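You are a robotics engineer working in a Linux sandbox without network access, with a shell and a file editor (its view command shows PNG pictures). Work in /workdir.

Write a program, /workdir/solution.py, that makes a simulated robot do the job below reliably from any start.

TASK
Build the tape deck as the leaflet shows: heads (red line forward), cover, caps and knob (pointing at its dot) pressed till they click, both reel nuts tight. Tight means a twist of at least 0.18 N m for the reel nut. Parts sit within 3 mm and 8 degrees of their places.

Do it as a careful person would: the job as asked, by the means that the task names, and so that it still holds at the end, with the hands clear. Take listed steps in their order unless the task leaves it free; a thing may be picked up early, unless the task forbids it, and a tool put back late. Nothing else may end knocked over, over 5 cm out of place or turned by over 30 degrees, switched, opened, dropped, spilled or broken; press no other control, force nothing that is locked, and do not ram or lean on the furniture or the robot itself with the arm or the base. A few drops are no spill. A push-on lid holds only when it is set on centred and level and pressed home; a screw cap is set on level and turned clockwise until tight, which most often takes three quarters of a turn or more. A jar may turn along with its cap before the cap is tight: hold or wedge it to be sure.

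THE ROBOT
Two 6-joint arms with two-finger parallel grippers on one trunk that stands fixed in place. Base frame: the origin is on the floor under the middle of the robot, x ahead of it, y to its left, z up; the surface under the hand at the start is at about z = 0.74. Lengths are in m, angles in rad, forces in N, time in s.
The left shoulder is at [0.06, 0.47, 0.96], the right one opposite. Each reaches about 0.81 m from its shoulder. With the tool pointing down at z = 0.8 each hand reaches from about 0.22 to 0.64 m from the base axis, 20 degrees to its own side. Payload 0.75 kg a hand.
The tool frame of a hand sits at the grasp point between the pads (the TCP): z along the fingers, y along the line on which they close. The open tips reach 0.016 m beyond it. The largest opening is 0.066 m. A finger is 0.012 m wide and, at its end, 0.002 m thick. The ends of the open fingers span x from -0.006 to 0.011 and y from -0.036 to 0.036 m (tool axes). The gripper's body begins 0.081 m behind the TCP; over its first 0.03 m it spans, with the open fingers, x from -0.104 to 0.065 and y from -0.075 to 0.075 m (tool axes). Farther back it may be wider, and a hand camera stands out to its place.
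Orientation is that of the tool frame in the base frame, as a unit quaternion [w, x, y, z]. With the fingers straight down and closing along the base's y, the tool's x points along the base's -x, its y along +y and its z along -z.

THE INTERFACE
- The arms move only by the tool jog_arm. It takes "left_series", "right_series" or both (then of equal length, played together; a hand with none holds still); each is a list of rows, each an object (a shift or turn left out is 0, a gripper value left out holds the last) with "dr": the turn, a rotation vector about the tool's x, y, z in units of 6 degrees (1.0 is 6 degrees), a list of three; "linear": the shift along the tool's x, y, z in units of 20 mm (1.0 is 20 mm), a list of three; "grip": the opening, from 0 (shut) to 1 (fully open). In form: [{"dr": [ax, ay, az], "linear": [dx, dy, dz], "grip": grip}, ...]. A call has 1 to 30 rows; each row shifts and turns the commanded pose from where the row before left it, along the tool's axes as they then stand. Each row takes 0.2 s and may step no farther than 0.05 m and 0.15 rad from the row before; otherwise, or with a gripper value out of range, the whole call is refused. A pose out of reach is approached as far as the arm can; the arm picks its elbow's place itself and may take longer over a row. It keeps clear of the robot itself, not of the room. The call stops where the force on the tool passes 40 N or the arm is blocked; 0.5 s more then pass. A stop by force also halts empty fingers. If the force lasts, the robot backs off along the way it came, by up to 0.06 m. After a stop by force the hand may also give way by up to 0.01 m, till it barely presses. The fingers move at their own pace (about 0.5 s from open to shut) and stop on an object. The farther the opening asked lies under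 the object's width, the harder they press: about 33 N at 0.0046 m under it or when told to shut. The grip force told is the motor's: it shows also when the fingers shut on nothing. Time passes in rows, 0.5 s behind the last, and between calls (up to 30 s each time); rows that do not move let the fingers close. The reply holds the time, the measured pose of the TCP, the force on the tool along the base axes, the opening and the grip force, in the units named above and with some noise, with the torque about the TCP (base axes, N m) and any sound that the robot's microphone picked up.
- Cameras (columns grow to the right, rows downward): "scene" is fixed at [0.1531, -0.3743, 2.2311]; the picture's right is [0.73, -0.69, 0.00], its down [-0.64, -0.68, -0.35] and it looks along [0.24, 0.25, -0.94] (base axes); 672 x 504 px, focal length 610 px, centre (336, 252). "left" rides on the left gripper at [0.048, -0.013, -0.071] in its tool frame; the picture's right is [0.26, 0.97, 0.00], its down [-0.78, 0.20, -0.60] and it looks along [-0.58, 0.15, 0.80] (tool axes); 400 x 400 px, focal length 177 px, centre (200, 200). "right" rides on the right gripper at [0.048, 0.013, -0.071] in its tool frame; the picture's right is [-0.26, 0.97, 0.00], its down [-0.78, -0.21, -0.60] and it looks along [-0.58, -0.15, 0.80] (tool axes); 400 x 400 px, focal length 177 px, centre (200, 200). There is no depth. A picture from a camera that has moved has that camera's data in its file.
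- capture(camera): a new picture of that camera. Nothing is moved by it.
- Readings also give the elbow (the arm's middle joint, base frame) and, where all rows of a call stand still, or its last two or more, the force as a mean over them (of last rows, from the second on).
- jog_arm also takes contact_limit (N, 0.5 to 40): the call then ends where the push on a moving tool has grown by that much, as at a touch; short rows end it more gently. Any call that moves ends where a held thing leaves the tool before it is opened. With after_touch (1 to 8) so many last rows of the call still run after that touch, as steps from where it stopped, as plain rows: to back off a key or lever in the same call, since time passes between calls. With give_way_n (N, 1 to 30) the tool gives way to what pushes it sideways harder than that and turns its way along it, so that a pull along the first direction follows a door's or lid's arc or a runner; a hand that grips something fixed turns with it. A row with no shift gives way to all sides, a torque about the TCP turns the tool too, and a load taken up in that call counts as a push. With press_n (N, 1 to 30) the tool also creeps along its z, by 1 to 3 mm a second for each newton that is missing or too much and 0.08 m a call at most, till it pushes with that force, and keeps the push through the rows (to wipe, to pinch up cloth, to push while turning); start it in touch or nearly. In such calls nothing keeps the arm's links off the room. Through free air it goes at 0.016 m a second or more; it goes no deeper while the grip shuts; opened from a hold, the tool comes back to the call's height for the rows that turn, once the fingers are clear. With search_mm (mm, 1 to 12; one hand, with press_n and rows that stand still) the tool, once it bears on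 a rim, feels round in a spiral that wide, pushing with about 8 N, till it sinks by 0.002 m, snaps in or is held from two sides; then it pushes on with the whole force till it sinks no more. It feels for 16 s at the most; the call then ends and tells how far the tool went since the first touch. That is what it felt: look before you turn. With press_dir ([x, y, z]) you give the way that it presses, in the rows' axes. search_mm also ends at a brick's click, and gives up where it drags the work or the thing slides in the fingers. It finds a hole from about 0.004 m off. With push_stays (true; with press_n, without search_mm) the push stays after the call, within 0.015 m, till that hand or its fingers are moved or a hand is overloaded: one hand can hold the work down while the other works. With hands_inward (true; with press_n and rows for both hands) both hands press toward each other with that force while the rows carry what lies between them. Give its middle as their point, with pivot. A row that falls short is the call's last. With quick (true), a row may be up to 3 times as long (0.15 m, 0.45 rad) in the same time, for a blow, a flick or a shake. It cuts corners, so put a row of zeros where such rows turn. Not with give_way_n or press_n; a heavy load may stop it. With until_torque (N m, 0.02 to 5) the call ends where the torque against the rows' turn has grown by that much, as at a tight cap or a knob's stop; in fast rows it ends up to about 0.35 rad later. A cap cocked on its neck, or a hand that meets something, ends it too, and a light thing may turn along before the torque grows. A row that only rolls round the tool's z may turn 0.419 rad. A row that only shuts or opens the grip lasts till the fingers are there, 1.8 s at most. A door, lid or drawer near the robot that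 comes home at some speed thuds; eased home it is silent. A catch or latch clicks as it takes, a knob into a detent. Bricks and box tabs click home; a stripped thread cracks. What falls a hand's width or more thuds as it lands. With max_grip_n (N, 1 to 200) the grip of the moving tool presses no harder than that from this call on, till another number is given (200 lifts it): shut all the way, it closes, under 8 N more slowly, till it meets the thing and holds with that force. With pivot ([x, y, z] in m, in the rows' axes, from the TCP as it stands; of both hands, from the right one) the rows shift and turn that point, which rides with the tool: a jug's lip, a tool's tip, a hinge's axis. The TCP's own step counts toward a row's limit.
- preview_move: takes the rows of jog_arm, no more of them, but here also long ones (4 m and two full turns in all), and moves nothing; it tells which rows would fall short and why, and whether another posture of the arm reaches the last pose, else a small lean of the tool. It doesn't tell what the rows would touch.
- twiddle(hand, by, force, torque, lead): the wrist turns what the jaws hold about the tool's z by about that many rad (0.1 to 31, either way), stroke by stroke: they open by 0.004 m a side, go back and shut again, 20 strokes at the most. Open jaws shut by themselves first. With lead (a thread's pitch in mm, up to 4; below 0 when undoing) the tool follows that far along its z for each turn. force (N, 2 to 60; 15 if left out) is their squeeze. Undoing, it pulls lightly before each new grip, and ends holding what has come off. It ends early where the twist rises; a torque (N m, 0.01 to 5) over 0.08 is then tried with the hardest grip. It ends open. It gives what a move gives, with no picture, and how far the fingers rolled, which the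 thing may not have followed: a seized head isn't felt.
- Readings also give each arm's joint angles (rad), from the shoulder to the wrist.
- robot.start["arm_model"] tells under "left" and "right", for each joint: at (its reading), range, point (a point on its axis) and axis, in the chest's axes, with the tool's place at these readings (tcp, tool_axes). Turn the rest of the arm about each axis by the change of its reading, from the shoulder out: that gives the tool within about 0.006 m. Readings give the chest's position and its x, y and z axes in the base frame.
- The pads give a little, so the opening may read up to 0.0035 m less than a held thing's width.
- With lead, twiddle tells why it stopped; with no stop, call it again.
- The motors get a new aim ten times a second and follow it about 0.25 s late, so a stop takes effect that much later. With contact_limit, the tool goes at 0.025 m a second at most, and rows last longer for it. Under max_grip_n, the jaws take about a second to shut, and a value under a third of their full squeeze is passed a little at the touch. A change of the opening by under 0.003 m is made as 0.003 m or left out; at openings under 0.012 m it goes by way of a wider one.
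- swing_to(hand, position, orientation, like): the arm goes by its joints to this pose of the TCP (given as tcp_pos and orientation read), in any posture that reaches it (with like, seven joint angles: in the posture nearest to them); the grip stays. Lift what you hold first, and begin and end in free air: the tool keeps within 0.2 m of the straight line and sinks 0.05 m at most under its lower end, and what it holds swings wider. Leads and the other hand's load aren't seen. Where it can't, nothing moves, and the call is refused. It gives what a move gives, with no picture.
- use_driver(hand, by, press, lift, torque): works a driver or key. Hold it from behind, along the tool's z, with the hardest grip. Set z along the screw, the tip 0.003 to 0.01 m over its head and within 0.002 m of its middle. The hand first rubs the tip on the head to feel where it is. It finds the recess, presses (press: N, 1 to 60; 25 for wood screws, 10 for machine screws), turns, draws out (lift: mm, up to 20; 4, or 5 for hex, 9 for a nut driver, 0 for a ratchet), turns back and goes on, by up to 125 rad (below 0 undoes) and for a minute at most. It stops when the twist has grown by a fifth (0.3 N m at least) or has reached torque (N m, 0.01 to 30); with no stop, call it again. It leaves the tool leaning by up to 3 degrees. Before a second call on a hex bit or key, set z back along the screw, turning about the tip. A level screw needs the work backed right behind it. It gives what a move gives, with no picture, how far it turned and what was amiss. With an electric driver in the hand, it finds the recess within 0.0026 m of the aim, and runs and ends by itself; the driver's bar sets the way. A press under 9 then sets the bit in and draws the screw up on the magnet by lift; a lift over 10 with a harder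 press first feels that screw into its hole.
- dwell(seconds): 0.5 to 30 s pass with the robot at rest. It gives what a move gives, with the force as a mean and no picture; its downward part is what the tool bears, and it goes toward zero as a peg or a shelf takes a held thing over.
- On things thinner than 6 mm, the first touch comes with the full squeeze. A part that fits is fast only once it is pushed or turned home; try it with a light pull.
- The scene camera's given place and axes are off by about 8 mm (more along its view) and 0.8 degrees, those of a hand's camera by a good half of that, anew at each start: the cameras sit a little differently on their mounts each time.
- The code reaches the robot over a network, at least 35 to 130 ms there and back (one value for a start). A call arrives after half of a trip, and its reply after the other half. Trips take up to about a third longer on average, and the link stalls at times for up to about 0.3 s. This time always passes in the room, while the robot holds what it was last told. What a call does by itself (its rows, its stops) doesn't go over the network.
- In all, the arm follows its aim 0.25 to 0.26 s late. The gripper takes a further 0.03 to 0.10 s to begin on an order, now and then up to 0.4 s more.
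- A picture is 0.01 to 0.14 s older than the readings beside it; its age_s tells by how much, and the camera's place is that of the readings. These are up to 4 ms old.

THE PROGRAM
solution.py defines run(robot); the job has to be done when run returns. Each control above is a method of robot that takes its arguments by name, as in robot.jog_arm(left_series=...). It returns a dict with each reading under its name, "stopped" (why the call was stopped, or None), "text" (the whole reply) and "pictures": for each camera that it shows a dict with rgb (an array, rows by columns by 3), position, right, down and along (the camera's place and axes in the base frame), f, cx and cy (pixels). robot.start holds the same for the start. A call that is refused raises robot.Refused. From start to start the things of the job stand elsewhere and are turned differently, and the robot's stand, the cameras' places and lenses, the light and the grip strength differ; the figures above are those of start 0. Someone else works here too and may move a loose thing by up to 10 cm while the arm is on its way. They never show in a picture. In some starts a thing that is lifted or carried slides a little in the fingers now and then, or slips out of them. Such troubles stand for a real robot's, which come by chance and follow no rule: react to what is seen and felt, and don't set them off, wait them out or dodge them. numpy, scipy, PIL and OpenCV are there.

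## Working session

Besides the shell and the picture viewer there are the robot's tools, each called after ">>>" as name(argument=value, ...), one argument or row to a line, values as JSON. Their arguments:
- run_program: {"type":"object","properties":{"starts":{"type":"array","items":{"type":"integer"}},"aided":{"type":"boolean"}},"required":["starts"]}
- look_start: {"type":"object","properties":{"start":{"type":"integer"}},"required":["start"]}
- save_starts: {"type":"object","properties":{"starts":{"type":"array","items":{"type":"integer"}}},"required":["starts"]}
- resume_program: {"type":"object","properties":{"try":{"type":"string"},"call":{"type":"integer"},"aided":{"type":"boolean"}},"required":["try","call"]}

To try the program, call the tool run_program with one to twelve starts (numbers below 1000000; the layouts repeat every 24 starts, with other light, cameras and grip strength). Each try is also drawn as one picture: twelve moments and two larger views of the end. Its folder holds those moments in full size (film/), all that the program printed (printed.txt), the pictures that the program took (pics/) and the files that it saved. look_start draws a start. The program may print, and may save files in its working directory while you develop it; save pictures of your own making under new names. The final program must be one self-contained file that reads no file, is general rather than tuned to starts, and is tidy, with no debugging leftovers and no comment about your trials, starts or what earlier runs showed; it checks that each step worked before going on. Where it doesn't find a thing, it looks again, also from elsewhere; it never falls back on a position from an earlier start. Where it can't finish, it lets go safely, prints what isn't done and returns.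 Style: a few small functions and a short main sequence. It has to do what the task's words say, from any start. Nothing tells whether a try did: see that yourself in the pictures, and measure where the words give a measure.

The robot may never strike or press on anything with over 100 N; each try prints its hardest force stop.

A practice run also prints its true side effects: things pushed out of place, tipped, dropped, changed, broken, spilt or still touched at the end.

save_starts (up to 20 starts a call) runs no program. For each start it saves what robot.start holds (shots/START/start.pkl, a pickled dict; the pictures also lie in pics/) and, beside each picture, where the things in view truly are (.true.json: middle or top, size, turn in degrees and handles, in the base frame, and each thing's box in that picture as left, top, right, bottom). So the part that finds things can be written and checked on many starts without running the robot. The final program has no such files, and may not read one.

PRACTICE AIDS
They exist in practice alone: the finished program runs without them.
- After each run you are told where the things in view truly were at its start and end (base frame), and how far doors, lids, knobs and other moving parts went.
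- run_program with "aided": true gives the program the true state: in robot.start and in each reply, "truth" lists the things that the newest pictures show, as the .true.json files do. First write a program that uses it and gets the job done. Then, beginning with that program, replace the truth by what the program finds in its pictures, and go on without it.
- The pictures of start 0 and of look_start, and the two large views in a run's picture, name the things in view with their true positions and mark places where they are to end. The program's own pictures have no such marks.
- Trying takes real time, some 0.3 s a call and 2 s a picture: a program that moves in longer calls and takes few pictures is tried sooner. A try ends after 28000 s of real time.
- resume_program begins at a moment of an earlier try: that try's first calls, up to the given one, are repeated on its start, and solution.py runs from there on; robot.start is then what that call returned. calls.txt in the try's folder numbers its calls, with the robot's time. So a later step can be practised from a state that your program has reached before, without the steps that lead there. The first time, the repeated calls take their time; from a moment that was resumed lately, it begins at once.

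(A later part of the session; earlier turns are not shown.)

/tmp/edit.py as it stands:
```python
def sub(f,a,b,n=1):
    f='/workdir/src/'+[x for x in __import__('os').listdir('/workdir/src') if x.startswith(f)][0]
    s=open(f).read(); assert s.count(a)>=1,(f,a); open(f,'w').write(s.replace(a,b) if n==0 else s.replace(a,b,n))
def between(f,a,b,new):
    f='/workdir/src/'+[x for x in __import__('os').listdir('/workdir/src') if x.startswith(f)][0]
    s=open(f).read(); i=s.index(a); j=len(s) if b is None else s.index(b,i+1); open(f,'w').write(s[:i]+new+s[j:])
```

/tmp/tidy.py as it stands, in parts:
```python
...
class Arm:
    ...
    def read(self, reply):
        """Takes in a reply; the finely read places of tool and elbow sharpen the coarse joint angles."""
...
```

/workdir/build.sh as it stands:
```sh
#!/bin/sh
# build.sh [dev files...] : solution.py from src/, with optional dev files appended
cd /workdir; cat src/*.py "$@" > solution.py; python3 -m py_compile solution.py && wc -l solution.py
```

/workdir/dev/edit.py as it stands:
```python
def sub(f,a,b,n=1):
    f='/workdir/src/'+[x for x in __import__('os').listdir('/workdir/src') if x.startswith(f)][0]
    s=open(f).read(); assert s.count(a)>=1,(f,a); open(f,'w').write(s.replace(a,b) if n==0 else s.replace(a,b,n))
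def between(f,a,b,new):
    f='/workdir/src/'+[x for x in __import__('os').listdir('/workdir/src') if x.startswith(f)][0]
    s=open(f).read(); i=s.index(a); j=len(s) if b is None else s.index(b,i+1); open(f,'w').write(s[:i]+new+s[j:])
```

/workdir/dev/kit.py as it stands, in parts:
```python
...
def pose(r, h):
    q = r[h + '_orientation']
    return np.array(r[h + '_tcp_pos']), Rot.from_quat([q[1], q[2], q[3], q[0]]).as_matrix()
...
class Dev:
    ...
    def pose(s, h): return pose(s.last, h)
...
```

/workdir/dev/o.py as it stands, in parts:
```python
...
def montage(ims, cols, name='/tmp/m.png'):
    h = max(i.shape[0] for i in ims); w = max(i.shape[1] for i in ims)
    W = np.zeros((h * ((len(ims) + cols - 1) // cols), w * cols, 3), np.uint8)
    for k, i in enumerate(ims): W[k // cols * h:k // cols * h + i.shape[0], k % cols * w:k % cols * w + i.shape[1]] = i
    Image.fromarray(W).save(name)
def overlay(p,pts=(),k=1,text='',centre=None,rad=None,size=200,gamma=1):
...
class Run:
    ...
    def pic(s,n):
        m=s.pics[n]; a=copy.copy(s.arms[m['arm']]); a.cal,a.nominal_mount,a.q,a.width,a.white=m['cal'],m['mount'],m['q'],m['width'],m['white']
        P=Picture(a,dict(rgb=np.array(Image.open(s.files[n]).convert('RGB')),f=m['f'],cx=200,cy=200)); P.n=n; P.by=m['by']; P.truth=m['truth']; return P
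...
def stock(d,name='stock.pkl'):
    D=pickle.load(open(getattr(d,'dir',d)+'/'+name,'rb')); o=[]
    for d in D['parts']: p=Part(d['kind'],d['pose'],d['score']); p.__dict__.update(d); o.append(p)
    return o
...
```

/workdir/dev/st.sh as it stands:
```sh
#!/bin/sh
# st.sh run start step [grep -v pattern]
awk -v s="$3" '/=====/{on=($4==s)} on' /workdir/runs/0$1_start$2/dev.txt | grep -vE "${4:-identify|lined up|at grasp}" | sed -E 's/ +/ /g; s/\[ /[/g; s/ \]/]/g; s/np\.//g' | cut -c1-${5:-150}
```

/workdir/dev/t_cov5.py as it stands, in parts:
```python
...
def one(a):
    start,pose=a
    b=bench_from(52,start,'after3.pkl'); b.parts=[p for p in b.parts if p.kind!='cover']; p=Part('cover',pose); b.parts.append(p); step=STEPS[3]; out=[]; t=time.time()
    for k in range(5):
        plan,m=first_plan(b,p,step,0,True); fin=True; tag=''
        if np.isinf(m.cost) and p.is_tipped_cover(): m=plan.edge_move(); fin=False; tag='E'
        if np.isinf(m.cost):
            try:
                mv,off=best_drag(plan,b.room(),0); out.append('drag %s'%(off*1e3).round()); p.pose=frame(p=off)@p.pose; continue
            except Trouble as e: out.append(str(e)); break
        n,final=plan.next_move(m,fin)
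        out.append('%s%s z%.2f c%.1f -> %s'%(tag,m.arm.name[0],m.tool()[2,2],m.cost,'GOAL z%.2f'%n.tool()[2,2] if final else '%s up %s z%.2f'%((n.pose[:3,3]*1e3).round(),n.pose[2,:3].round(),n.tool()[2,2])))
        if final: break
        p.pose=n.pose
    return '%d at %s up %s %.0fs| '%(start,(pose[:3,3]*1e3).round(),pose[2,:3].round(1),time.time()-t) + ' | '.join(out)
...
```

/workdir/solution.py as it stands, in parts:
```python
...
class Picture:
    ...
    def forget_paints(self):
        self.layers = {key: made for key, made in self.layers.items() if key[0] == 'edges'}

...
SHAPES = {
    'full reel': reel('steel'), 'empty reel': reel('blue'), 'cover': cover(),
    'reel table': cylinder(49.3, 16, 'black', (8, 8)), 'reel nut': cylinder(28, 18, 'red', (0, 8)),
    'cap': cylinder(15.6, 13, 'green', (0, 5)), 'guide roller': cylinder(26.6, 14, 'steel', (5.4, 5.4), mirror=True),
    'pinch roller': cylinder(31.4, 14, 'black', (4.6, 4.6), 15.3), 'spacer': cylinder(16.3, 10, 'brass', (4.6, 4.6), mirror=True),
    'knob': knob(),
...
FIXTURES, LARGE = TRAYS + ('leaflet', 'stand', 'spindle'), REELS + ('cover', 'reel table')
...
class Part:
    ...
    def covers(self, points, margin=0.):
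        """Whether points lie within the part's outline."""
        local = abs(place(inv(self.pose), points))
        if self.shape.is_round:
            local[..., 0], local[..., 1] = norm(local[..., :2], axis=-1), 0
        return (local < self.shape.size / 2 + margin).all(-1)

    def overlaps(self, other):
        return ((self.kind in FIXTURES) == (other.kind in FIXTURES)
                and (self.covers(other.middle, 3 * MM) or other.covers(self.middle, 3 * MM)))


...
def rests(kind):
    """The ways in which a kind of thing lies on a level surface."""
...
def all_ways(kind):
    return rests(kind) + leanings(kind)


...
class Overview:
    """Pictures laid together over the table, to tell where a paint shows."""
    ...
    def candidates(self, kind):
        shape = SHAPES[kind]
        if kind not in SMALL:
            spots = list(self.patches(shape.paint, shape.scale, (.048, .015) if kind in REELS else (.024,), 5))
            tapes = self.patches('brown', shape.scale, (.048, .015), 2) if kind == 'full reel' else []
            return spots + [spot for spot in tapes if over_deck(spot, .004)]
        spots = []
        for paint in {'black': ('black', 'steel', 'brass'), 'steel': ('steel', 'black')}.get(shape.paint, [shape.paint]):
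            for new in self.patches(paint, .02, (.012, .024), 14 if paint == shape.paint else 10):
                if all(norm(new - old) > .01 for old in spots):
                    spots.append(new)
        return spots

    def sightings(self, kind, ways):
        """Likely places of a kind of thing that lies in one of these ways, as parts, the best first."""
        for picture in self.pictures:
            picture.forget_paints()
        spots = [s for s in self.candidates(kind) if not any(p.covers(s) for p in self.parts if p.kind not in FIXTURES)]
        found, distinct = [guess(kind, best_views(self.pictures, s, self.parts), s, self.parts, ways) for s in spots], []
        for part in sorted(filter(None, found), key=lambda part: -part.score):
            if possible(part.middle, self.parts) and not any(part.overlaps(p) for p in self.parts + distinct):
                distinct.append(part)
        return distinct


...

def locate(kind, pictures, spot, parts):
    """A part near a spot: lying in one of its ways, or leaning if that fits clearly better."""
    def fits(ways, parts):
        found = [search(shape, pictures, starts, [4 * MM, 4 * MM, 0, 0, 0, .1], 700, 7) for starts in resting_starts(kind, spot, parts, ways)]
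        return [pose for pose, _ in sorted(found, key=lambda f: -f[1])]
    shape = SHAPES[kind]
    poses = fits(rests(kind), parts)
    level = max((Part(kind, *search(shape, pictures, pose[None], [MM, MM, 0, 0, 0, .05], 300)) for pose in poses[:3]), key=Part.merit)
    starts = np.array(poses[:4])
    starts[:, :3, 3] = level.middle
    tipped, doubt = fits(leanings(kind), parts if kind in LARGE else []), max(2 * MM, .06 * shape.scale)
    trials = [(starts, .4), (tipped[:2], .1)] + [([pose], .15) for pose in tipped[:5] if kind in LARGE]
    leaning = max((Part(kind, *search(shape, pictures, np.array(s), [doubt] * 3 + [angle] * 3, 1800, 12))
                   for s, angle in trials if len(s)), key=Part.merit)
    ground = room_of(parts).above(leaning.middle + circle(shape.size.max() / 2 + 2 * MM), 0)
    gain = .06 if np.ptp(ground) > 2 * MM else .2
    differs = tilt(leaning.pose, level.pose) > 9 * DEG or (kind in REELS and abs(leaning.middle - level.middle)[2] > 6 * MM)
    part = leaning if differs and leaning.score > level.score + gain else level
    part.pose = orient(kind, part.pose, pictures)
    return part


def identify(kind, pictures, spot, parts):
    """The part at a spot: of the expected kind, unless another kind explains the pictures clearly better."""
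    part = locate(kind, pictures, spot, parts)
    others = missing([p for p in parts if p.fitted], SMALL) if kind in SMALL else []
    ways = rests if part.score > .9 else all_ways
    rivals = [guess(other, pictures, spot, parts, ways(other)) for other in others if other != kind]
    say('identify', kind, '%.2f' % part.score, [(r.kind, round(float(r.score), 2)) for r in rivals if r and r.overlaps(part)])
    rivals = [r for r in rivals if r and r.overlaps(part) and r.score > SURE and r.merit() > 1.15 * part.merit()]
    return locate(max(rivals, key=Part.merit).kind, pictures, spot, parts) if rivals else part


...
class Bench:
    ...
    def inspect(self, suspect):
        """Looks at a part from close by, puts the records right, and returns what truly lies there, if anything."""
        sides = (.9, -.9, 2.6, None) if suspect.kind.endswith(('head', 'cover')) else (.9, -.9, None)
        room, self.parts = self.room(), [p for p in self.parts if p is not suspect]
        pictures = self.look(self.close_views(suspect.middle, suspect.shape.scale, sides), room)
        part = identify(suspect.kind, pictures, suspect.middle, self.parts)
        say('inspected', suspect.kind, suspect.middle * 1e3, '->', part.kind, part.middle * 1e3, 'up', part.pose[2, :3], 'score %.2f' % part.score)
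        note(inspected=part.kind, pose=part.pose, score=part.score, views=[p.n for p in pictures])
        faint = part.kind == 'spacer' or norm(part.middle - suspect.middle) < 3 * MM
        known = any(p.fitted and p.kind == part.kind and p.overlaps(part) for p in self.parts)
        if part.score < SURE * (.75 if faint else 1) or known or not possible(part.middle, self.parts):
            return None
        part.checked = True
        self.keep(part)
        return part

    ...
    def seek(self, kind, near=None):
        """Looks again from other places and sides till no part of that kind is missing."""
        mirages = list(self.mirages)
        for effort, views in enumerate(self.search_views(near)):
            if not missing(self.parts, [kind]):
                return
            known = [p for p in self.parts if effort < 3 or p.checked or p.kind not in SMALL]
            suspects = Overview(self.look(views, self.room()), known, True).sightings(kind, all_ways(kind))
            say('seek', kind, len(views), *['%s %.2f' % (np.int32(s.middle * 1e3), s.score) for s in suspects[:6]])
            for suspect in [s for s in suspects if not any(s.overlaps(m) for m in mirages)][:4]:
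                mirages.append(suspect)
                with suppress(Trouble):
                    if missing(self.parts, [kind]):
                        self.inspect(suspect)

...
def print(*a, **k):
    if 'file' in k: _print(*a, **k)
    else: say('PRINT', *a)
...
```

```bash
cd /workdir; for s in 172 175 178 179; do echo "--- $s"; dev/st.sh 53 $s 3 'identify|lined up|at grasp|orient|hauled|PRINT|deck |searched|dragged|pull with' 150 | head -40; done
```

```text
--- 172
 2 7 ===== 3 cover
 10 25 inspected cover [56.9 539.94 -57.] -> cover [57.48 544.29 -57.] up [0. 0. 1.] score 0.89
 10 25 move left tool z [-0.02 -0.64 -0.77] x [-0.02 -0.77 0.64] way [0. 0. 1.] cost 1.1
 12 31 hover cover score 1.60 moved [-0.23 10.72 0.]
 19 41 gripped 46.0 of 48.0 miss in tool [0.11 -1.32 1.17 -3.43 1.34 1.54]
 21 42 gauge 1.17 was 0.99 shift [-0.3 0.04 0.54] turn [0. 1.48 -0.] w 46.0
 21 42 next True [-67.3 12.6 15.] up [0. 0. 1.] tool z [-0. -0.64 -0.77] cost 0.6
 22 46 DROPPED at 0.61 [35.48 126.78 77.26]
 22 46 TROUBLE it has slipped out of the fingers
 33 67 inspected cover [35.88 130.28 17.5] -> cover [56.25 131.02 29.96] up [0.84 0.08 -0.54] score 0.02
 39 79 seek cover 3 [97 218 -47] 0.79 [83 162 17] 0.45
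 49 103 inspected cover [97.19 218.94 -47.34] -> cover [90.6 206.97 -42.89] up [-0.87 0.16 0.46] score 0.15
 57 119 inspected cover [83.74 162.09 17.5] -> cover [69.13 183.13 8.18] up [0.12 -0.3 0.95] score 1.07
 65 136 inspected cover [69.13 183.13 8.18] -> cover [80.25 173.22 -53.21] up [0.97 -0.06 -0.25] score 0.31
 71 151 seek cover 3 [79 161 17] 0.40 [83 186 -47] 0.34
 79 166 inspected cover [79.18 161.85 17.5] -> cover [68.32 184.19 8.76] up [0.16 -0.28 0.95] score 1.09
 87 175 inspected cover [68.32 184.19 8.76] -> cover [75.74 200.57 -36.87] up [0.99 0.09 0.14] score 0.82
 87 175 by its edges
 87 175 TROUBLE it is hemmed in
 100 211 inspected cover [75.74 200.57 -36.87] -> cover [69.39 202.91 -36.52] up [-0.39 0.27 0.88] score 0.29
 106 226 seek cover 3 [67 199 -50] 0.32
 114 243 inspected cover [67.98 199.67 -50.5] -> cover [79.04 200.49 -34.85] up [0.91 -0.28 -0.31] score 0.37
 131 277 seek cover 8 [98 146 24] 0.49 [166 202 -47] 0.28
 141 294 inspected cover [98.03 146.23 24.] -> cover [75.96 143.38 11.79] up [0.14 0.05 -0.99] score 0.19
 150 315 inspected cover [166.35 202.46 -47.34] -> cover [159.65 184.56 -55.23] up [0.99 -0.1 -0.02] score 0.46
 194 401 seek cover 18 [160 182 -50] 1.28
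 234 472 seek cover 18 [159 182 -50] 0.94
 274 539 seek cover 18 [174 179 -50] 0.95
 293 578 seek cover 8 [141 190 -50] 0.36
 304 603 inspected cover [141.68 190.12 -50.5] -> cover [159.23 180.89 -50.28] up [0.99 0. 0.11] score 0.97
 305 608 FAILED dev time limit
--- 175
 2 7 ===== 3 cover
 10 23 inspected cover [-36.81 528.46 -57.] -> cover [-36.4 528.32 -57.] up [0. 0. 1.] score 1.37
 10 23 move left tool z [-0.34 -0.05 -0.94] x [-0.93 -0.14 0.34] way [0. 0. 1.] cost 0.3
 12 29 hover cover score 1.66 moved [-0.39 0.01 0.]
 18 37 gripped 45.8 of 48.0 miss in tool [0.73 0.43 0.03 -3.94 2.73 3.14]
 20 38 gauge 1.24 was 1.16 shift [-0.29 -0. 0.31] turn [0. 0.86 0.] w 45.8
 20 38 next True [-67.3 12.6 15.] up [0. 0. 1.] tool z [-0. -0.34 -0.94] cost 0.2
 21 40 DROPPED at 0.29 [41.4 329.26 78.93]
 21 40 TROUBLE it has slipped out of the fingers
 33 64 inspected cover [43.23 330.33 -57.] -> cover [51.62 317.81 39.58] up [-0.34 0.93 -0.12] score 0.06
 39 78 seek cover 3
 57 112 seek cover 8
 95 173 seek cover 18
 133 236 seek cover 18
 171 291 seek cover 18
 188 322 seek cover 8
 227 384 seek cover 18
 265 448 seek cover 18
 303 502 seek cover 18
 320 533 seek cover 8
 358 594 seek cover 18
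 362 608 FAILED dev time limit
--- 178
 2 7 ===== 3 cover
 10 24 inspected cover [-72.33 571.86 -57.] -> cover [-73.05 570.33 -57.] up [0. 0. 1.] score 1.30
 10 24 move left tool z [-0.57 -0.29 -0.77] x [-0.68 -0.35 0.64] way [0. 0. 1.] cost 2.7
 13 39 hover cover score 1.48 moved [0.49 0.31 0.]
 19 48 gripped 46.0 of 48.0 miss in tool [-0.86 -1.13 -0.49 4.09 0.18 -0.45]
 21 50 gauge 1.26 was 0.99 shift [-0.24 0.09 -1.49] turn [-0. 1.48 -0.] w 46.0
 21 50 next True [-67.3 12.6 15.] up [0. 0. 1.] tool z [-0. -0.64 -0.77] cost 1.5
 23 61 DROPPED at 0.78 [125.37 113.18 118.89]
 23 61 TROUBLE it has slipped out of the fingers
 35 80 inspected cover [131.72 114.41 17.5] -> cover [152.73 103.16 25.04] up [-1. 0.07 -0.] score 0.21
 41 91 seek cover 3 [231 36 -56] 1.07
 50 107 inspected cover [231.85 36.36 -57.] -> cover [212.86 42.88 -56.97] up [-0. -0.06 -1.] score 1.31
 58 118 inspected cover [212.86 42.88 -56.97] -> cover [209.3 44.27 -57.54] up [0. -0. -1.] score 1.65
 58 118 by its edges
 130 224 home [26.95 5.4 0.01 0.01 -0.02 67.32]
 139 244 inspected cover [232.8 63.64 -57.52] -> cover [233.26 63.42 -57.5] up [-0.02 -0.02 -1.] score 1.65
 139 244 by its edges
 219 360 home [52.98 14.05 0.02 0.02 -0.03 130.65]
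 228 380 inspected cover [255.2 85.02 -57.48] -> cover [255.37 84.9 -57.13] up [0.01 -0.02 -1.] score 1.72
 228 380 by its edges
 297 477 home [72.42 21.58 0.03 0.03 -0.04 179.63]
 306 497 inspected cover [271.09 102.26 -57.12] -> cover [271.28 102.37 -57.44] up [0. -0.02 -1.] score 1.73
 306 497 by its edges
 306 497 drag right tool z [0.35 0.61 -0.71] x [-0.35 -0.61 -0.71] at [-7.47 7.47 18.7] by [-0. -150. 0.] cost 2.5
 329 542 inspected cover [277.42 75.34 -57.44] -> cover [273.95 98.94 -57.] up [0. 0. 1.] score 0.90
 329 542 drag right tool z [0.35 0.61 -0.71] x [-0.35 -0.61 -0.71] at [-7.47 7.47 17.5] by [-31.06 -115.91 0.] cost 2.5
 351 592 inspected cover [269.21 74.32 -57.] -> cover [271.22 99.62 -53.83] up [0.15 0.02 -0.99] score 1.30
 351 592 by its edges
 351 592 drag right tool z [0.45 0.54 -0.71] x [-0.45 -0.54 -0.71] at [7.47 7.47 21.86] by [-15.53 -57.96 0.] cost 2.6
 355 607 FAILED dev time limit
--- 179
 2 6 ===== 3 cover
 10 23 inspected cover [-23.14 553.86 -57.] -> cover [-23.27 553.18 -57.] up [0. 0. 1.] score 1.39
 10 23 move left tool z [-0.17 -0.03 -0.98] x [-0.97 -0.15 0.17] way [0. 0. 1.] cost 8.9
 12 29 hover cover score 1.78 moved [0.02 0.01 0.]
 18 37 gripped 45.4 of 48.0 miss in tool [2. -0.09 2.37 -1.99 11.42 2.09]
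 20 39 gauge 1.46 was 1.28 shift [-0.39 0.07 -0.17] turn [0. -0.33 0.] w 45.3
 20 39 next False [-185. 260. -57.] up [0. 0. 1.] tool z [-0. -0.17 -0.98] cost 8.8
 21 41 DROPPED at 0.42 [-95.95 348.4 28.84]
 21 41 TROUBLE it has slipped out of the fingers
 34 65 inspected cover [-95.03 349.28 -57.] -> cover [-88.35 332.64 -47.53] up [0.18 0.01 -0.98] score 0.10
 40 80 seek cover 3 [-81 435 -56] 0.59
 48 98 inspected cover [-81.64 435.3 -57.] -> cover [-77.49 430.66 -51.55] up [-1. 0. -0.01] score 1.02
 56 114 inspected cover [-77.49 430.66 -51.55] -> cover [-77.82 430.28 -51.4] up [-1. 0. 0.01] score 1.18
 56 114 by its edges
 56 114 move left tool z [0.63 0.1 -0.77] x [-0.75 -0.13 -0.64] way [0. 0. 1.] cost 16.7
 58 123 hover cover score 1.01 moved [0.15 0.23 0.]
 64 132 gripped 35.0 of 35.0 miss in tool [-2.49 -0.1 2. 2.36 -0.85 5.81]
 66 133 gauge 0.53 was 0.46 shift [-0.29 -0.01 0.29] turn [-0. 0.33 -0.] w 35.0
 66 133 next False [-115. 480. -12.25] up [0. -1. 0.] tool z [0.76 -0. -0.65] cost 12.3
 68 139 gauge 0.79 was 0.76 shift [0.54 -0.02 -0.52] turn [-0. -0.17 0.] w 35.0
 75 150 set down [-0.97 1.35 -0.27]
 87 172 inspected cover [-115. 480. -12.25] -> cover [-116.46 481.15 -13.99] up [-0. -1. -0.] score 1.02
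 87 172 move left tool z [0. -0.87 -0.5] x [0.01 -0.5 0.87] way [0. 0. 1.] cost 9.9
 90 185 hover cover score 0.88 moved [0.01 0.12 0.]
 100 200 gripped 46.0 of 48.0 miss in tool [0.03 -0.76 1.01 5.21 -2.23 2.99]
 102 202 gauge 1.15 was 1.10 shift [0.07 -0.05 0.18] turn [-0. 0.19 -0.] w 46.0
 102 202 next False [35. 130. 62.25] up [0. -1. 0.] tool z [0.85 -0.15 -0.5] cost 7.8
 105 211 gauge 1.39 was 1.22 shift [-0.28 0.05 0.13] turn [-0. -0.26 -0.] w 46.0
 115 226 set down [0.67 0.17 0.59]
 127 252 inspected cover [35. 130. 62.25] -> cover [31.51 159.19 16.54] up [-0.02 -0.17 0.98] score 0.12
 133 262 seek cover 3 [49 231 -47] 1.00 [44 188 24] 0.49
 143 281 inspected cover [49.49 231.05 -47.34] -> cover [23.58 222.79 -44.53] up [-0.72 -0.03 0.69] score 0.22
 152 302 inspected cover [44.37 188.2 24.] -> cover [51.71 177.42 -23.37] up [-0.42 0.09 0.9] score 0.34
 170 341 seek cover 8
 213 422 seek cover 18 [11 166 29] 0.45
 221 437 inspected cover [11.44 166.48 29.53] -> cover [-1.89 180.81 26.84] up [-0.99 0.11 0.06] score 0.35
 263 515 seek cover 18 [94 196 -56] 0.62 [-1 213 -47] 0.17
 271 528 inspected cover [94.59 196.98 -57.] -> cover [85.51 185.96 -35.39] up [-0.95 0.31 0.02] score 0.22
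 280 548 inspected cover [-1.83 213.91 -47.34] -> cover [-2.84 241.37 -47.48] up [0.3 0.08 0.95] score 1.35
 288 563 inspected cover [-2.84 241.37 -47.48] -> cover [-2.98 241.59 -46.64] up [-0.29 0.07 -0.96] score 1.85
```

```bash
cd /workdir && for s in 168 169 170 171 173 174 176 177; do echo "--- $s"; dev/st.sh 53 $s 3 'identify|lined up|at grasp|orient|hauled|PRINT|deck |searched|dragged|pull with|hover|gripped|gauge|pressed|set down' 150 | awk '/DROPPED/{on=1} on' | cut -c1-140 | grep -E 'inspected|edges|TROUB|next' | sed -E 's/inspected cover \[[^]]*\] -> //' | head -12; done
```

```text
--- 168
 24 47 TROUBLE it has slipped out of the fingers
 36 74 cover [70.7 526.44 -57.] up [0. 0. 1.] score 0.12
 50 102 cover [38.63 568.82 -57.] up [0. 0. 1.] score 1.35
 58 120 cover [38.34 568.93 -57.] up [0. 0. 1.] score 1.37
 70 141 next False [35. 570. -57.] up [0. 0. 1.] tool z [0. 0. -1.] cost 3.3
 86 170 cover [34.46 569.89 -57.] up [0. 0. 1.] score 1.31
 95 183 next True [-67.3 12.6 15.] up [0. 0. 1.] tool z [-0. -0.5 -0.87] cost 0.3
--- 169
 21 44 TROUBLE it has slipped out of the fingers
 33 72 cover [-195.63 223.1 -52.33] up [-0.76 0.02 0.65] score -0.01
 47 104 cover [-137.61 270.31 -45.06] up [-0.92 -0.01 0.39] score 1.02
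 55 121 cover [-137.77 270.5 -45.08] up [-0.92 -0.01 0.39] score 1.06
 55 121 by its edges
 69 146 TROUBLE the fingers did not close on it properly
 84 175 cover [-111.35 256.01 -58.6] up [-0.19 -0.07 0.98] score 1.26
 99 205 next True [-67.3 12.6 15.] up [0. 0. 1.] tool z [0. 0.5 -0.87] cost 0.7
 101 208 next True [-67.3 12.6 15.] up [0. 0. 1.] tool z [0. 0.44 -0.9] cost 0.6
 144 294 cover [-64.35 12.71 17.5] up [0. 0. 1.] score 0.56
 153 308 next True [-67.3 12.6 15.] up [0. 0. 1.] tool z [0. 0.14 -0.99] cost 0.1
--- 170
 44 99 TROUBLE it has slipped out of the fingers
 54 111 cover [238.95 321.82 -51.66] up [-0.88 -0.12 0.45] score 0.20
 68 133 cover [148.39 522.07 -57.26] up [0.02 0.01 -1.] score 1.83
 76 146 cover [148.33 522.26 -57.43] up [0.01 0.01 -1.] score 1.84
 76 146 by its edges
 88 173 next False [-185. 60. -12.25] up [0. 1. 0.] tool z [-0. -0.77 -0.64] cost 21.3
 109 212 cover [-186.05 60.4 -13.46] up [0.01 1. 0.01] score 1.14
 124 238 next False [-185. 60. -12.25] up [0. 1. 0.] tool z [0. -0.17 -0.98] cost 10.6
 145 281 cover [-183.7 53.04 -13.04] up [-0. 1. -0.01] score 1.17
 157 304 next True [-67.3 12.6 15.] up [0. 0. 1.] tool z [-0. -0.75 -0.66] cost 0.8
--- 171
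 23 46 TROUBLE it has slipped out of the fingers
 40 88 cover [-43.98 25.08 29.16] up [0.22 0.06 0.97] score 0.59
 52 108 next True [-67.3 12.6 15.] up [0. 0. 1.] tool z [-0. -0.15 -0.99] cost 0.5
 75 154 next True [-67.3 12.6 15.] up [0. 0. 1.] tool z [-0. -0. -1.] cost 0.1
--- 173
 24 46 TROUBLE it has slipped out of the fingers
 36 72 cover [38.92 189.75 -49.18] up [-0.97 -0.08 0.23] score 0.15
 50 103 cover [16.46 341.87 -45.18] up [-0.11 -0.15 -0.98] score 1.50
 58 123 cover [16.43 342.03 -45.14] up [-0.1 -0.15 -0.98] score 1.62
 58 123 by its edges
 71 148 next False [35. 360. -12.25] up [0. 1. 0.] tool z [0.3 -0.81 -0.5] cost 8.4
 87 180 cover [35.6 360.57 -13.82] up [0.01 1. -0.] score 1.07
 101 207 next False [35. 360. -12.25] up [0. 1. 0.] tool z [0.06 -0.17 -0.98] cost 4.6
 121 247 cover [36.28 361.18 -13.45] up [-0. 1. -0.] score 1.16
 131 265 next True [-67.3 12.6 15.] up [0. 0. 1.] tool z [-0. -0.74 -0.67] cost 0.8
--- 174
 20 41 TROUBLE it has slipped out of the fingers
 31 65 cover [-13.29 44.44 19.44] up [-0.34 0.24 0.91] score 0.25
 45 94 cover [3.18 97.04 17.5] up [0. 0. 1.] score 1.28
 53 112 cover [3.15 97.14 17.5] up [0. 0. 1.] score 1.36
 66 134 next True [-67.3 12.6 15.] up [0. 0. 1.] tool z [0. 0. -1.] cost 0.1
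--- 176
 20 48 TROUBLE it has slipped out of the fingers
 32 77 cover [-13.47 373.77 -44.69] up [0.81 0.01 -0.59] score 1.51
 32 77 by its edges
 56 137 cover [-10.03 390.92 -51.51] up [1. -0.01 -0.] score 1.20
 56 137 by its edges
 80 198 cover [-22.29 333.96 -51.15] up [1. 0. 0.03] score 1.19
 80 198 by its edges
 92 217 next False [15. 110. 62.25] up [0. -1. 0.] tool z [0.32 -0.56 -0.76] cost 5.6
 112 253 cover [14.88 104.04 61.33] up [0.01 -1. 0.] score 1.11
 127 280 next True [-67.3 12.6 15.] up [0. 0. 1.] tool z [0. 0.5 -0.86] cost 0.7
--- 177
 20 45 TROUBLE it has slipped out of the fingers
 32 71 cover [-30.4 70.71 25.77] up [-0.37 0.01 0.93] score 0.56
 41 87 TROUBLE the fingers did not close on it properly
 53 108 cover [-18.06 109.06 26.08] up [0.18 -0.06 -0.98] score 0.74
 53 108 by its edges
 72 158 cover [-69.4 131.92 19.85] up [-0.03 -0.28 0.96] score 0.45
 87 191 cover [-55.66 145.94 17.5] up [0. 0. 1.] score 1.09
 95 210 cover [-55.26 145.83 17.5] up [0. 0. 1.] score 0.96
 106 228 next True [-67.3 12.6 15.] up [0. 0. 1.] tool z [0. 0.19 -0.98] cost 0.3
 147 302 cover [-66.02 25.04 17.5] up [0. 0. 1.] score 0.88
 160 323 next True [-67.3 12.6 15.] up [0. 0. 1.] tool z [0. 0.1 -0.99] cost 0.1
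```

```bash
cd /workdir && for s in 168 175 177 179; do echo "--- $s"; dev/st.sh 53 $s 16 'identify|lined up|at grasp|orient|hauled|PRINT|deck |searched|dragged|pull with|hover|gauge' 150 | awk '/DROPPED/{on=1} on' | sed -E 's/inspected full reel \[[^]]*\] -> //' | head -16; done; cat > /tmp/v.py <<'EOF'
exec(open('/workdir/dev/o.py').read())
ims=[]
for s,ns in ((175,(35,37,39)),(172,(51,53,55)),(179,(135,137,139))):
    R=Run(53,s); ns=[n for n in R.pics if n>=ns[0]][:4]
    ims+=[overlay(R.pic(n),k=.7,text='%d %d'%(s,n)) for n in ns]
montage(ims,4)
EOF
python3 /tmp/v.py
```

```text
--- 168
 164 326 DROPPED at 0.76 [51.93 125.44 98.56]
 164 326 TROUBLE it has slipped out of the fingers
 174 352 examined full reel [-1.71 2.5 12.52 0. 0. 30.43] score -0.02
 185 378 full reel [79.47 65.23 34.57] up [0.6 -0.07 0.8] score 0.23
 191 392 seek full reel 3 [173 222 -68] 0.58 [-93 99 54] 0.34 [-119 253 -19] 0.30
 197 406 full reel [171.37 221.79 -61.82] up [-0.1 0.02 0.99] score 1.12
 203 418 full reel [171.53 222.02 -62.23] up [-0.1 0.03 0.99] score 1.16
 203 418 drag left tool z [0.47 -0.17 -0.87] x [-0.81 0.3 -0.5] at [0. 86.13 -10.19] by [-0. -30. 0.] cost 1.3
 209 436 shoved [9.03 -27.03 0.25] [-4.8 5.8 0.8]
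 222 468 full reel [173.16 216.03 -68.5] up [0. 0. 1.] score 0.47
 228 477 seek full reel 3 [176 217 -68] 1.29
 234 489 full reel [176.39 217.6 -68.5] up [0. 0. 1.] score 1.11
 240 501 full reel [176.38 217.5 -68.5] up [0. 0. 1.] score 1.12
 240 501 drag left tool z [0.38 -0.24 -0.89] x [-0.92 -0.1 -0.37] at [-19.45 72.58 -4.] by [-0. -30. 0.] cost 3.0
 246 517 shoved [7.71 -16.81 -0.15] [-5.1 4.7 1.3]
 258 545 full reel [180.46 209.59 -68.5] up [0. 0. 1.] score 0.43
--- 175
 532 922 DROPPED at 0.44 [33.95 176.85 314.08]
 532 922 TROUBLE it has slipped out of the fingers
 544 944 full reel [61. 117.59 53.29] up [0.01 -0.56 0.83] score 0.16
 550 957 seek full reel 3 [83 -132 57] 0.36
 557 972 full reel [101.2 -102.36 32.77] up [-0.07 0.78 0.62] score 0.30
 566 991 seek full reel 4 [64 -119 55] 0.40
 606 1058 seek full reel 18
 644 1118 seek full reel 18 [251 -100 16] 0.27
 650 1129 full reel [265.96 -122.74 -16.2] up [0.71 0.54 0.45] score 0.35
 689 1185 seek full reel 18
 698 1203 seek full reel 4 [37 -130 54] 0.25
 705 1216 full reel [33.28 -138.19 46.87] up [0.92 0.13 0.36] score 0.24
 743 1278 seek full reel 18 [-113 119 85] 0.37 [-5 -92 40] 0.31
 750 1296 full reel [-114.6 95.48 49.66] up [-0.15 0.95 0.28] score 0.34
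 757 1312 full reel [-20. -128.39 41.9] up [0.84 -0.09 0.54] score 0.30
 758 1317 FAILED dev time limit
--- 177
 228 455 DROPPED at 0.57 [68.6 147.07 113.3]
 228 455 TROUBLE it has slipped out of the fingers
 238 474 full reel [58.57 110.77 36.55] up [0.56 0.33 0.76] score 0.24
 244 483 seek full reel 3 [236 165 -68] 1.41 [193 -156 -19] 0.46
 252 499 full reel [237.28 162.65 -68.5] up [0. 0. 1.] score 1.28
 258 508 full reel [237.32 162.75 -68.5] up [0. 0. 1.] score 1.27
 258 508 drag left tool z [0.57 -0.54 -0.61] x [0.09 0.79 -0.61] at [-53.59 22.2 6.] by [-25.98 15. 0.] cost 8.2
 282 561 full reel [238.74 162.55 -68.5] up [0. 0. 1.] score 1.35
 282 561 drag left tool z [0.66 -0.44 -0.61] x [0.05 -0.79 0.61] at [-53.59 22.2 6.] by [-25.98 15. 0.] cost 8.6
 306 612 full reel [238.74 162.21 -68.5] up [0. 0. 1.] score 1.10
 306 612 drag left tool z [0.66 -0.44 -0.61] x [-0.05 0.79 -0.61] at [-41.01 41.01 6.] by [-28.98 7.76 0.] cost 9.0
 320 644 TROUBLE the left arm does not get where it should
 332 669 full reel [237.3 163.76 -68.5] up [0. 0. 1.] score 0.98
 332 669 drag left tool z [0.66 -0.44 -0.61] x [0.05 -0.79 0.61] at [-53.59 22.2 6.] by [-21.21 21.21 0.] cost 8.6
 358 723 full reel [240.8 162.31 -68.5] up [0. 0. 1.] score 1.14
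 358 723 TROUBLE there is no way to get at it
--- 179
 397 806 DROPPED at 0.68 [47.61 129.98 136.11]
 397 806 TROUBLE it has slipped out of the fingers
 406 823 examined full reel [4.27 -1.75 -7.41 0. 0. 63.41] score -0.03
 414 835 full reel [57.88 108.57 37.12] up [0.57 0.28 0.77] score 0.30
 421 853 seek full reel 3 [194 303 -68] 0.70 [69 -102 40] 0.48 [232 139 -19] 0.47 [-99 273 -19] 0.29 [203 6 -19] 0.23
 429 871 full reel [187.91 294.59 -62.41] up [-0.01 -0.1 0.99] score 1.24
 435 880 full reel [187.6 294.49 -62.48] up [0.09 0.04 1.] score 1.30
 435 880 drag left tool z [0.35 -0.61 -0.71] x [0.35 -0.61 0.71] at [-41.01 41.01 12.14] by [-75. 129.9 0.] cost 1.7
 458 923 full reel [189.09 297.58 -68.5] up [0. 0. 1.] score 0.69
 458 923 drag left tool z [0.76 -0.23 -0.61] x [-0.63 -0.47 -0.61] at [0. 58. 6.] by [15. 25.98 0.] cost 6.6
 480 967 full reel [199.27 335.6 -68.5] up [0. 0. 1.] score 1.26
 480 967 drag left tool z [0.6 -0.11 -0.79] x [0.78 -0.14 0.61] at [-41.01 41.01 6.] by [-75. 129.9 0.] cost 1.1
 509 1031 full reel [145.32 483.65 18.43] up [0.3 0.26 0.92] score 0.10
 515 1042 seek full reel 3 [268 399 -68] 1.51
 521 1050 full reel [268.8 399.3 -68.5] up [0. 0. 1.] score 1.33
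 527 1059 full reel [268.57 399.21 -68.5] up [0. 0. 1.] score 1.26
```

View /tmp/m.png

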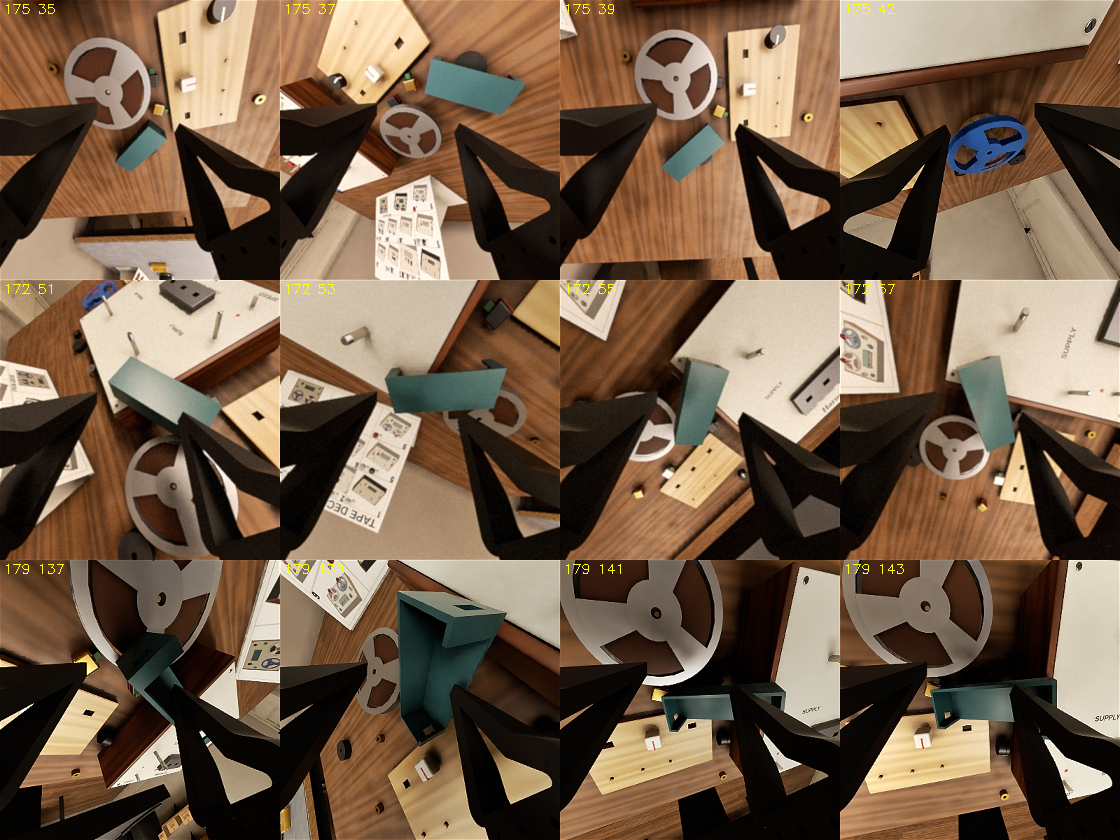

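```bash
cd /workdir && python3 - <<'EOF'
exec(open('/workdir/dev/edit.py').read())
sub('g_', '''        """Likely places of a kind of thing that lies in one of these ways, as parts, the best first."""
        for picture in self.pictures:
            picture.forget_paints()
        spots = [s for s in self.candidates(kind) if not any(p.covers(s) for p in self.parts if p.kind not in FIXTURES)]
''', '''        """Likely places of a kind of thing that lies in one of these ways, as parts, the best first; the cover may lie over others."""
        for picture in self.pictures:
            picture.forget_paints()
        taken = [] if kind == 'cover' else self.parts
        spots = [s for s in self.candidates(kind) if not any(p.covers(s) for p in taken if p.kind not in FIXTURES)]
''')
sub('g_', "not any(part.overlaps(p) for p in self.parts + distinct):", "not any(part.overlaps(p) for p in taken + distinct):")
sub('g_', '''def locate(kind, pictures, spot, parts):
    """A part near a spot: lying in one of its ways, or leaning if that fits clearly better."""
''', '''def locate(suspect, pictures, parts):
    """A part near where it is suspected: lying in one of its ways, or leaning if that fits clearly better."""
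''')
sub('g_', '''    shape = SHAPES[kind]
    poses = fits(rests(kind), parts)
''', '''    kind, shape, spot = suspect.kind, suspect.shape, suspect.middle
    poses = fits(rests(kind), parts)
''')
sub('g_', "[([pose], .15) for pose in tipped[:5] if kind in LARGE]", "[([pose], .15) for pose in [suspect.pose] + tipped[:5] if kind in LARGE]")
sub('g_', '''def identify(kind, pictures, spot, parts):
    """The part at a spot: of the expected kind, unless another kind explains the pictures clearly better."""
    part = locate(kind, pictures, spot, parts)
''', '''def identify(suspect, pictures, parts):
    """The part in a suspect's place: of its kind, unless another kind explains the pictures clearly better."""
    part, kind, spot = locate(suspect, pictures, parts), suspect.kind, suspect.middle
''')
sub('g_', "    return locate(max(rivals, key=Part.merit).kind, pictures, spot, parts) if rivals else part", "    return locate(max(rivals, key=Part.merit), pictures, parts) if rivals else part")
sub('j_', "identify(suspect.kind, pictures, suspect.middle, self.parts)", "identify(suspect, pictures, self.parts)")
sub('j_', "if not any(s.overlaps(m) for m in mirages)][:4]:", "if not any(s.overlaps(m) and s.score < m.score + .4 for m in mirages)][:4]:")
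EOF
grep -n "locate(\|identify(" src/*.py
cat > dev/t_cov7.py <<'EOF'
exec(open('/workdir/dev/o.py').read())
from multiprocessing import Pool
def say(*a): pass
def one(a):
    if a==175:
        R=Run(53,175); pics=[R.pic(n) for n in (35,37,39)]; parts=[p for p in stock(R,'after3.pkl') if p.kind!='cover']
        return [(s.middle*1e3,s.pose[2,:3],s.score) for s in Overview(pics,parts,True).sightings('cover',all_ways('cover'))]
    R=Run(53,172); ms=[m for m in R.meta if m.get('inspected')=='cover']; i=[m['n'] for m in ms].index(65)
    parts=[p for p in stock(R,'after3.pkl') if p.kind!='cover']
    p=identify(Part('cover',ms[i-1]['pose']),[R.pic(n) for n in ms[i]['views']],parts); return p.middle*1e3,p.pose[2,:3],p.score
with Pool(2) as P: print(P.map(one,(175,172)))
EOF
python3 dev/t_cov7.py; cp -r src src_v19; python3 dev/strip.py /workdir/solution.py; python3 -m py_compile solution.py; grep -n "say(\|note(" solution.py
```

```text
src/g_scene.py:236:def locate(suspect, pictures, parts):
src/g_scene.py:258:def identify(suspect, pictures, parts):
src/g_scene.py:260:    part, kind, spot = locate(suspect, pictures, parts), suspect.kind, suspect.middle
src/g_scene.py:266:    return locate(max(rivals, key=Part.merit), pictures, parts) if rivals else part
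src/j_job.py:102:        part = identify(suspect, pictures, self.parts)
[[(array([ 60.066, 417.553, -57.   ]), array([0., 0., 1.]), np.float32(1.6168423))], (array([ 67.971, 184.488,   5.945]), array([ 0.144, -0.285,  0.948]), np.float32(1.3069379))]
2258 lines, longest 147
```

```bash
cd /workdir && cp solution.py dev/tidy2.py && cat > dev/cfg.py <<'EOF'
RESUME, INSPECT, ONLY, CACHE, LIMIT, GO_ON, FORCE = None, False, None, False, 1500, True, False
EOF
./build.sh dev/hooks.py dev/cfg.py dev/exp8.py
```

```text
2388 solution.py
```

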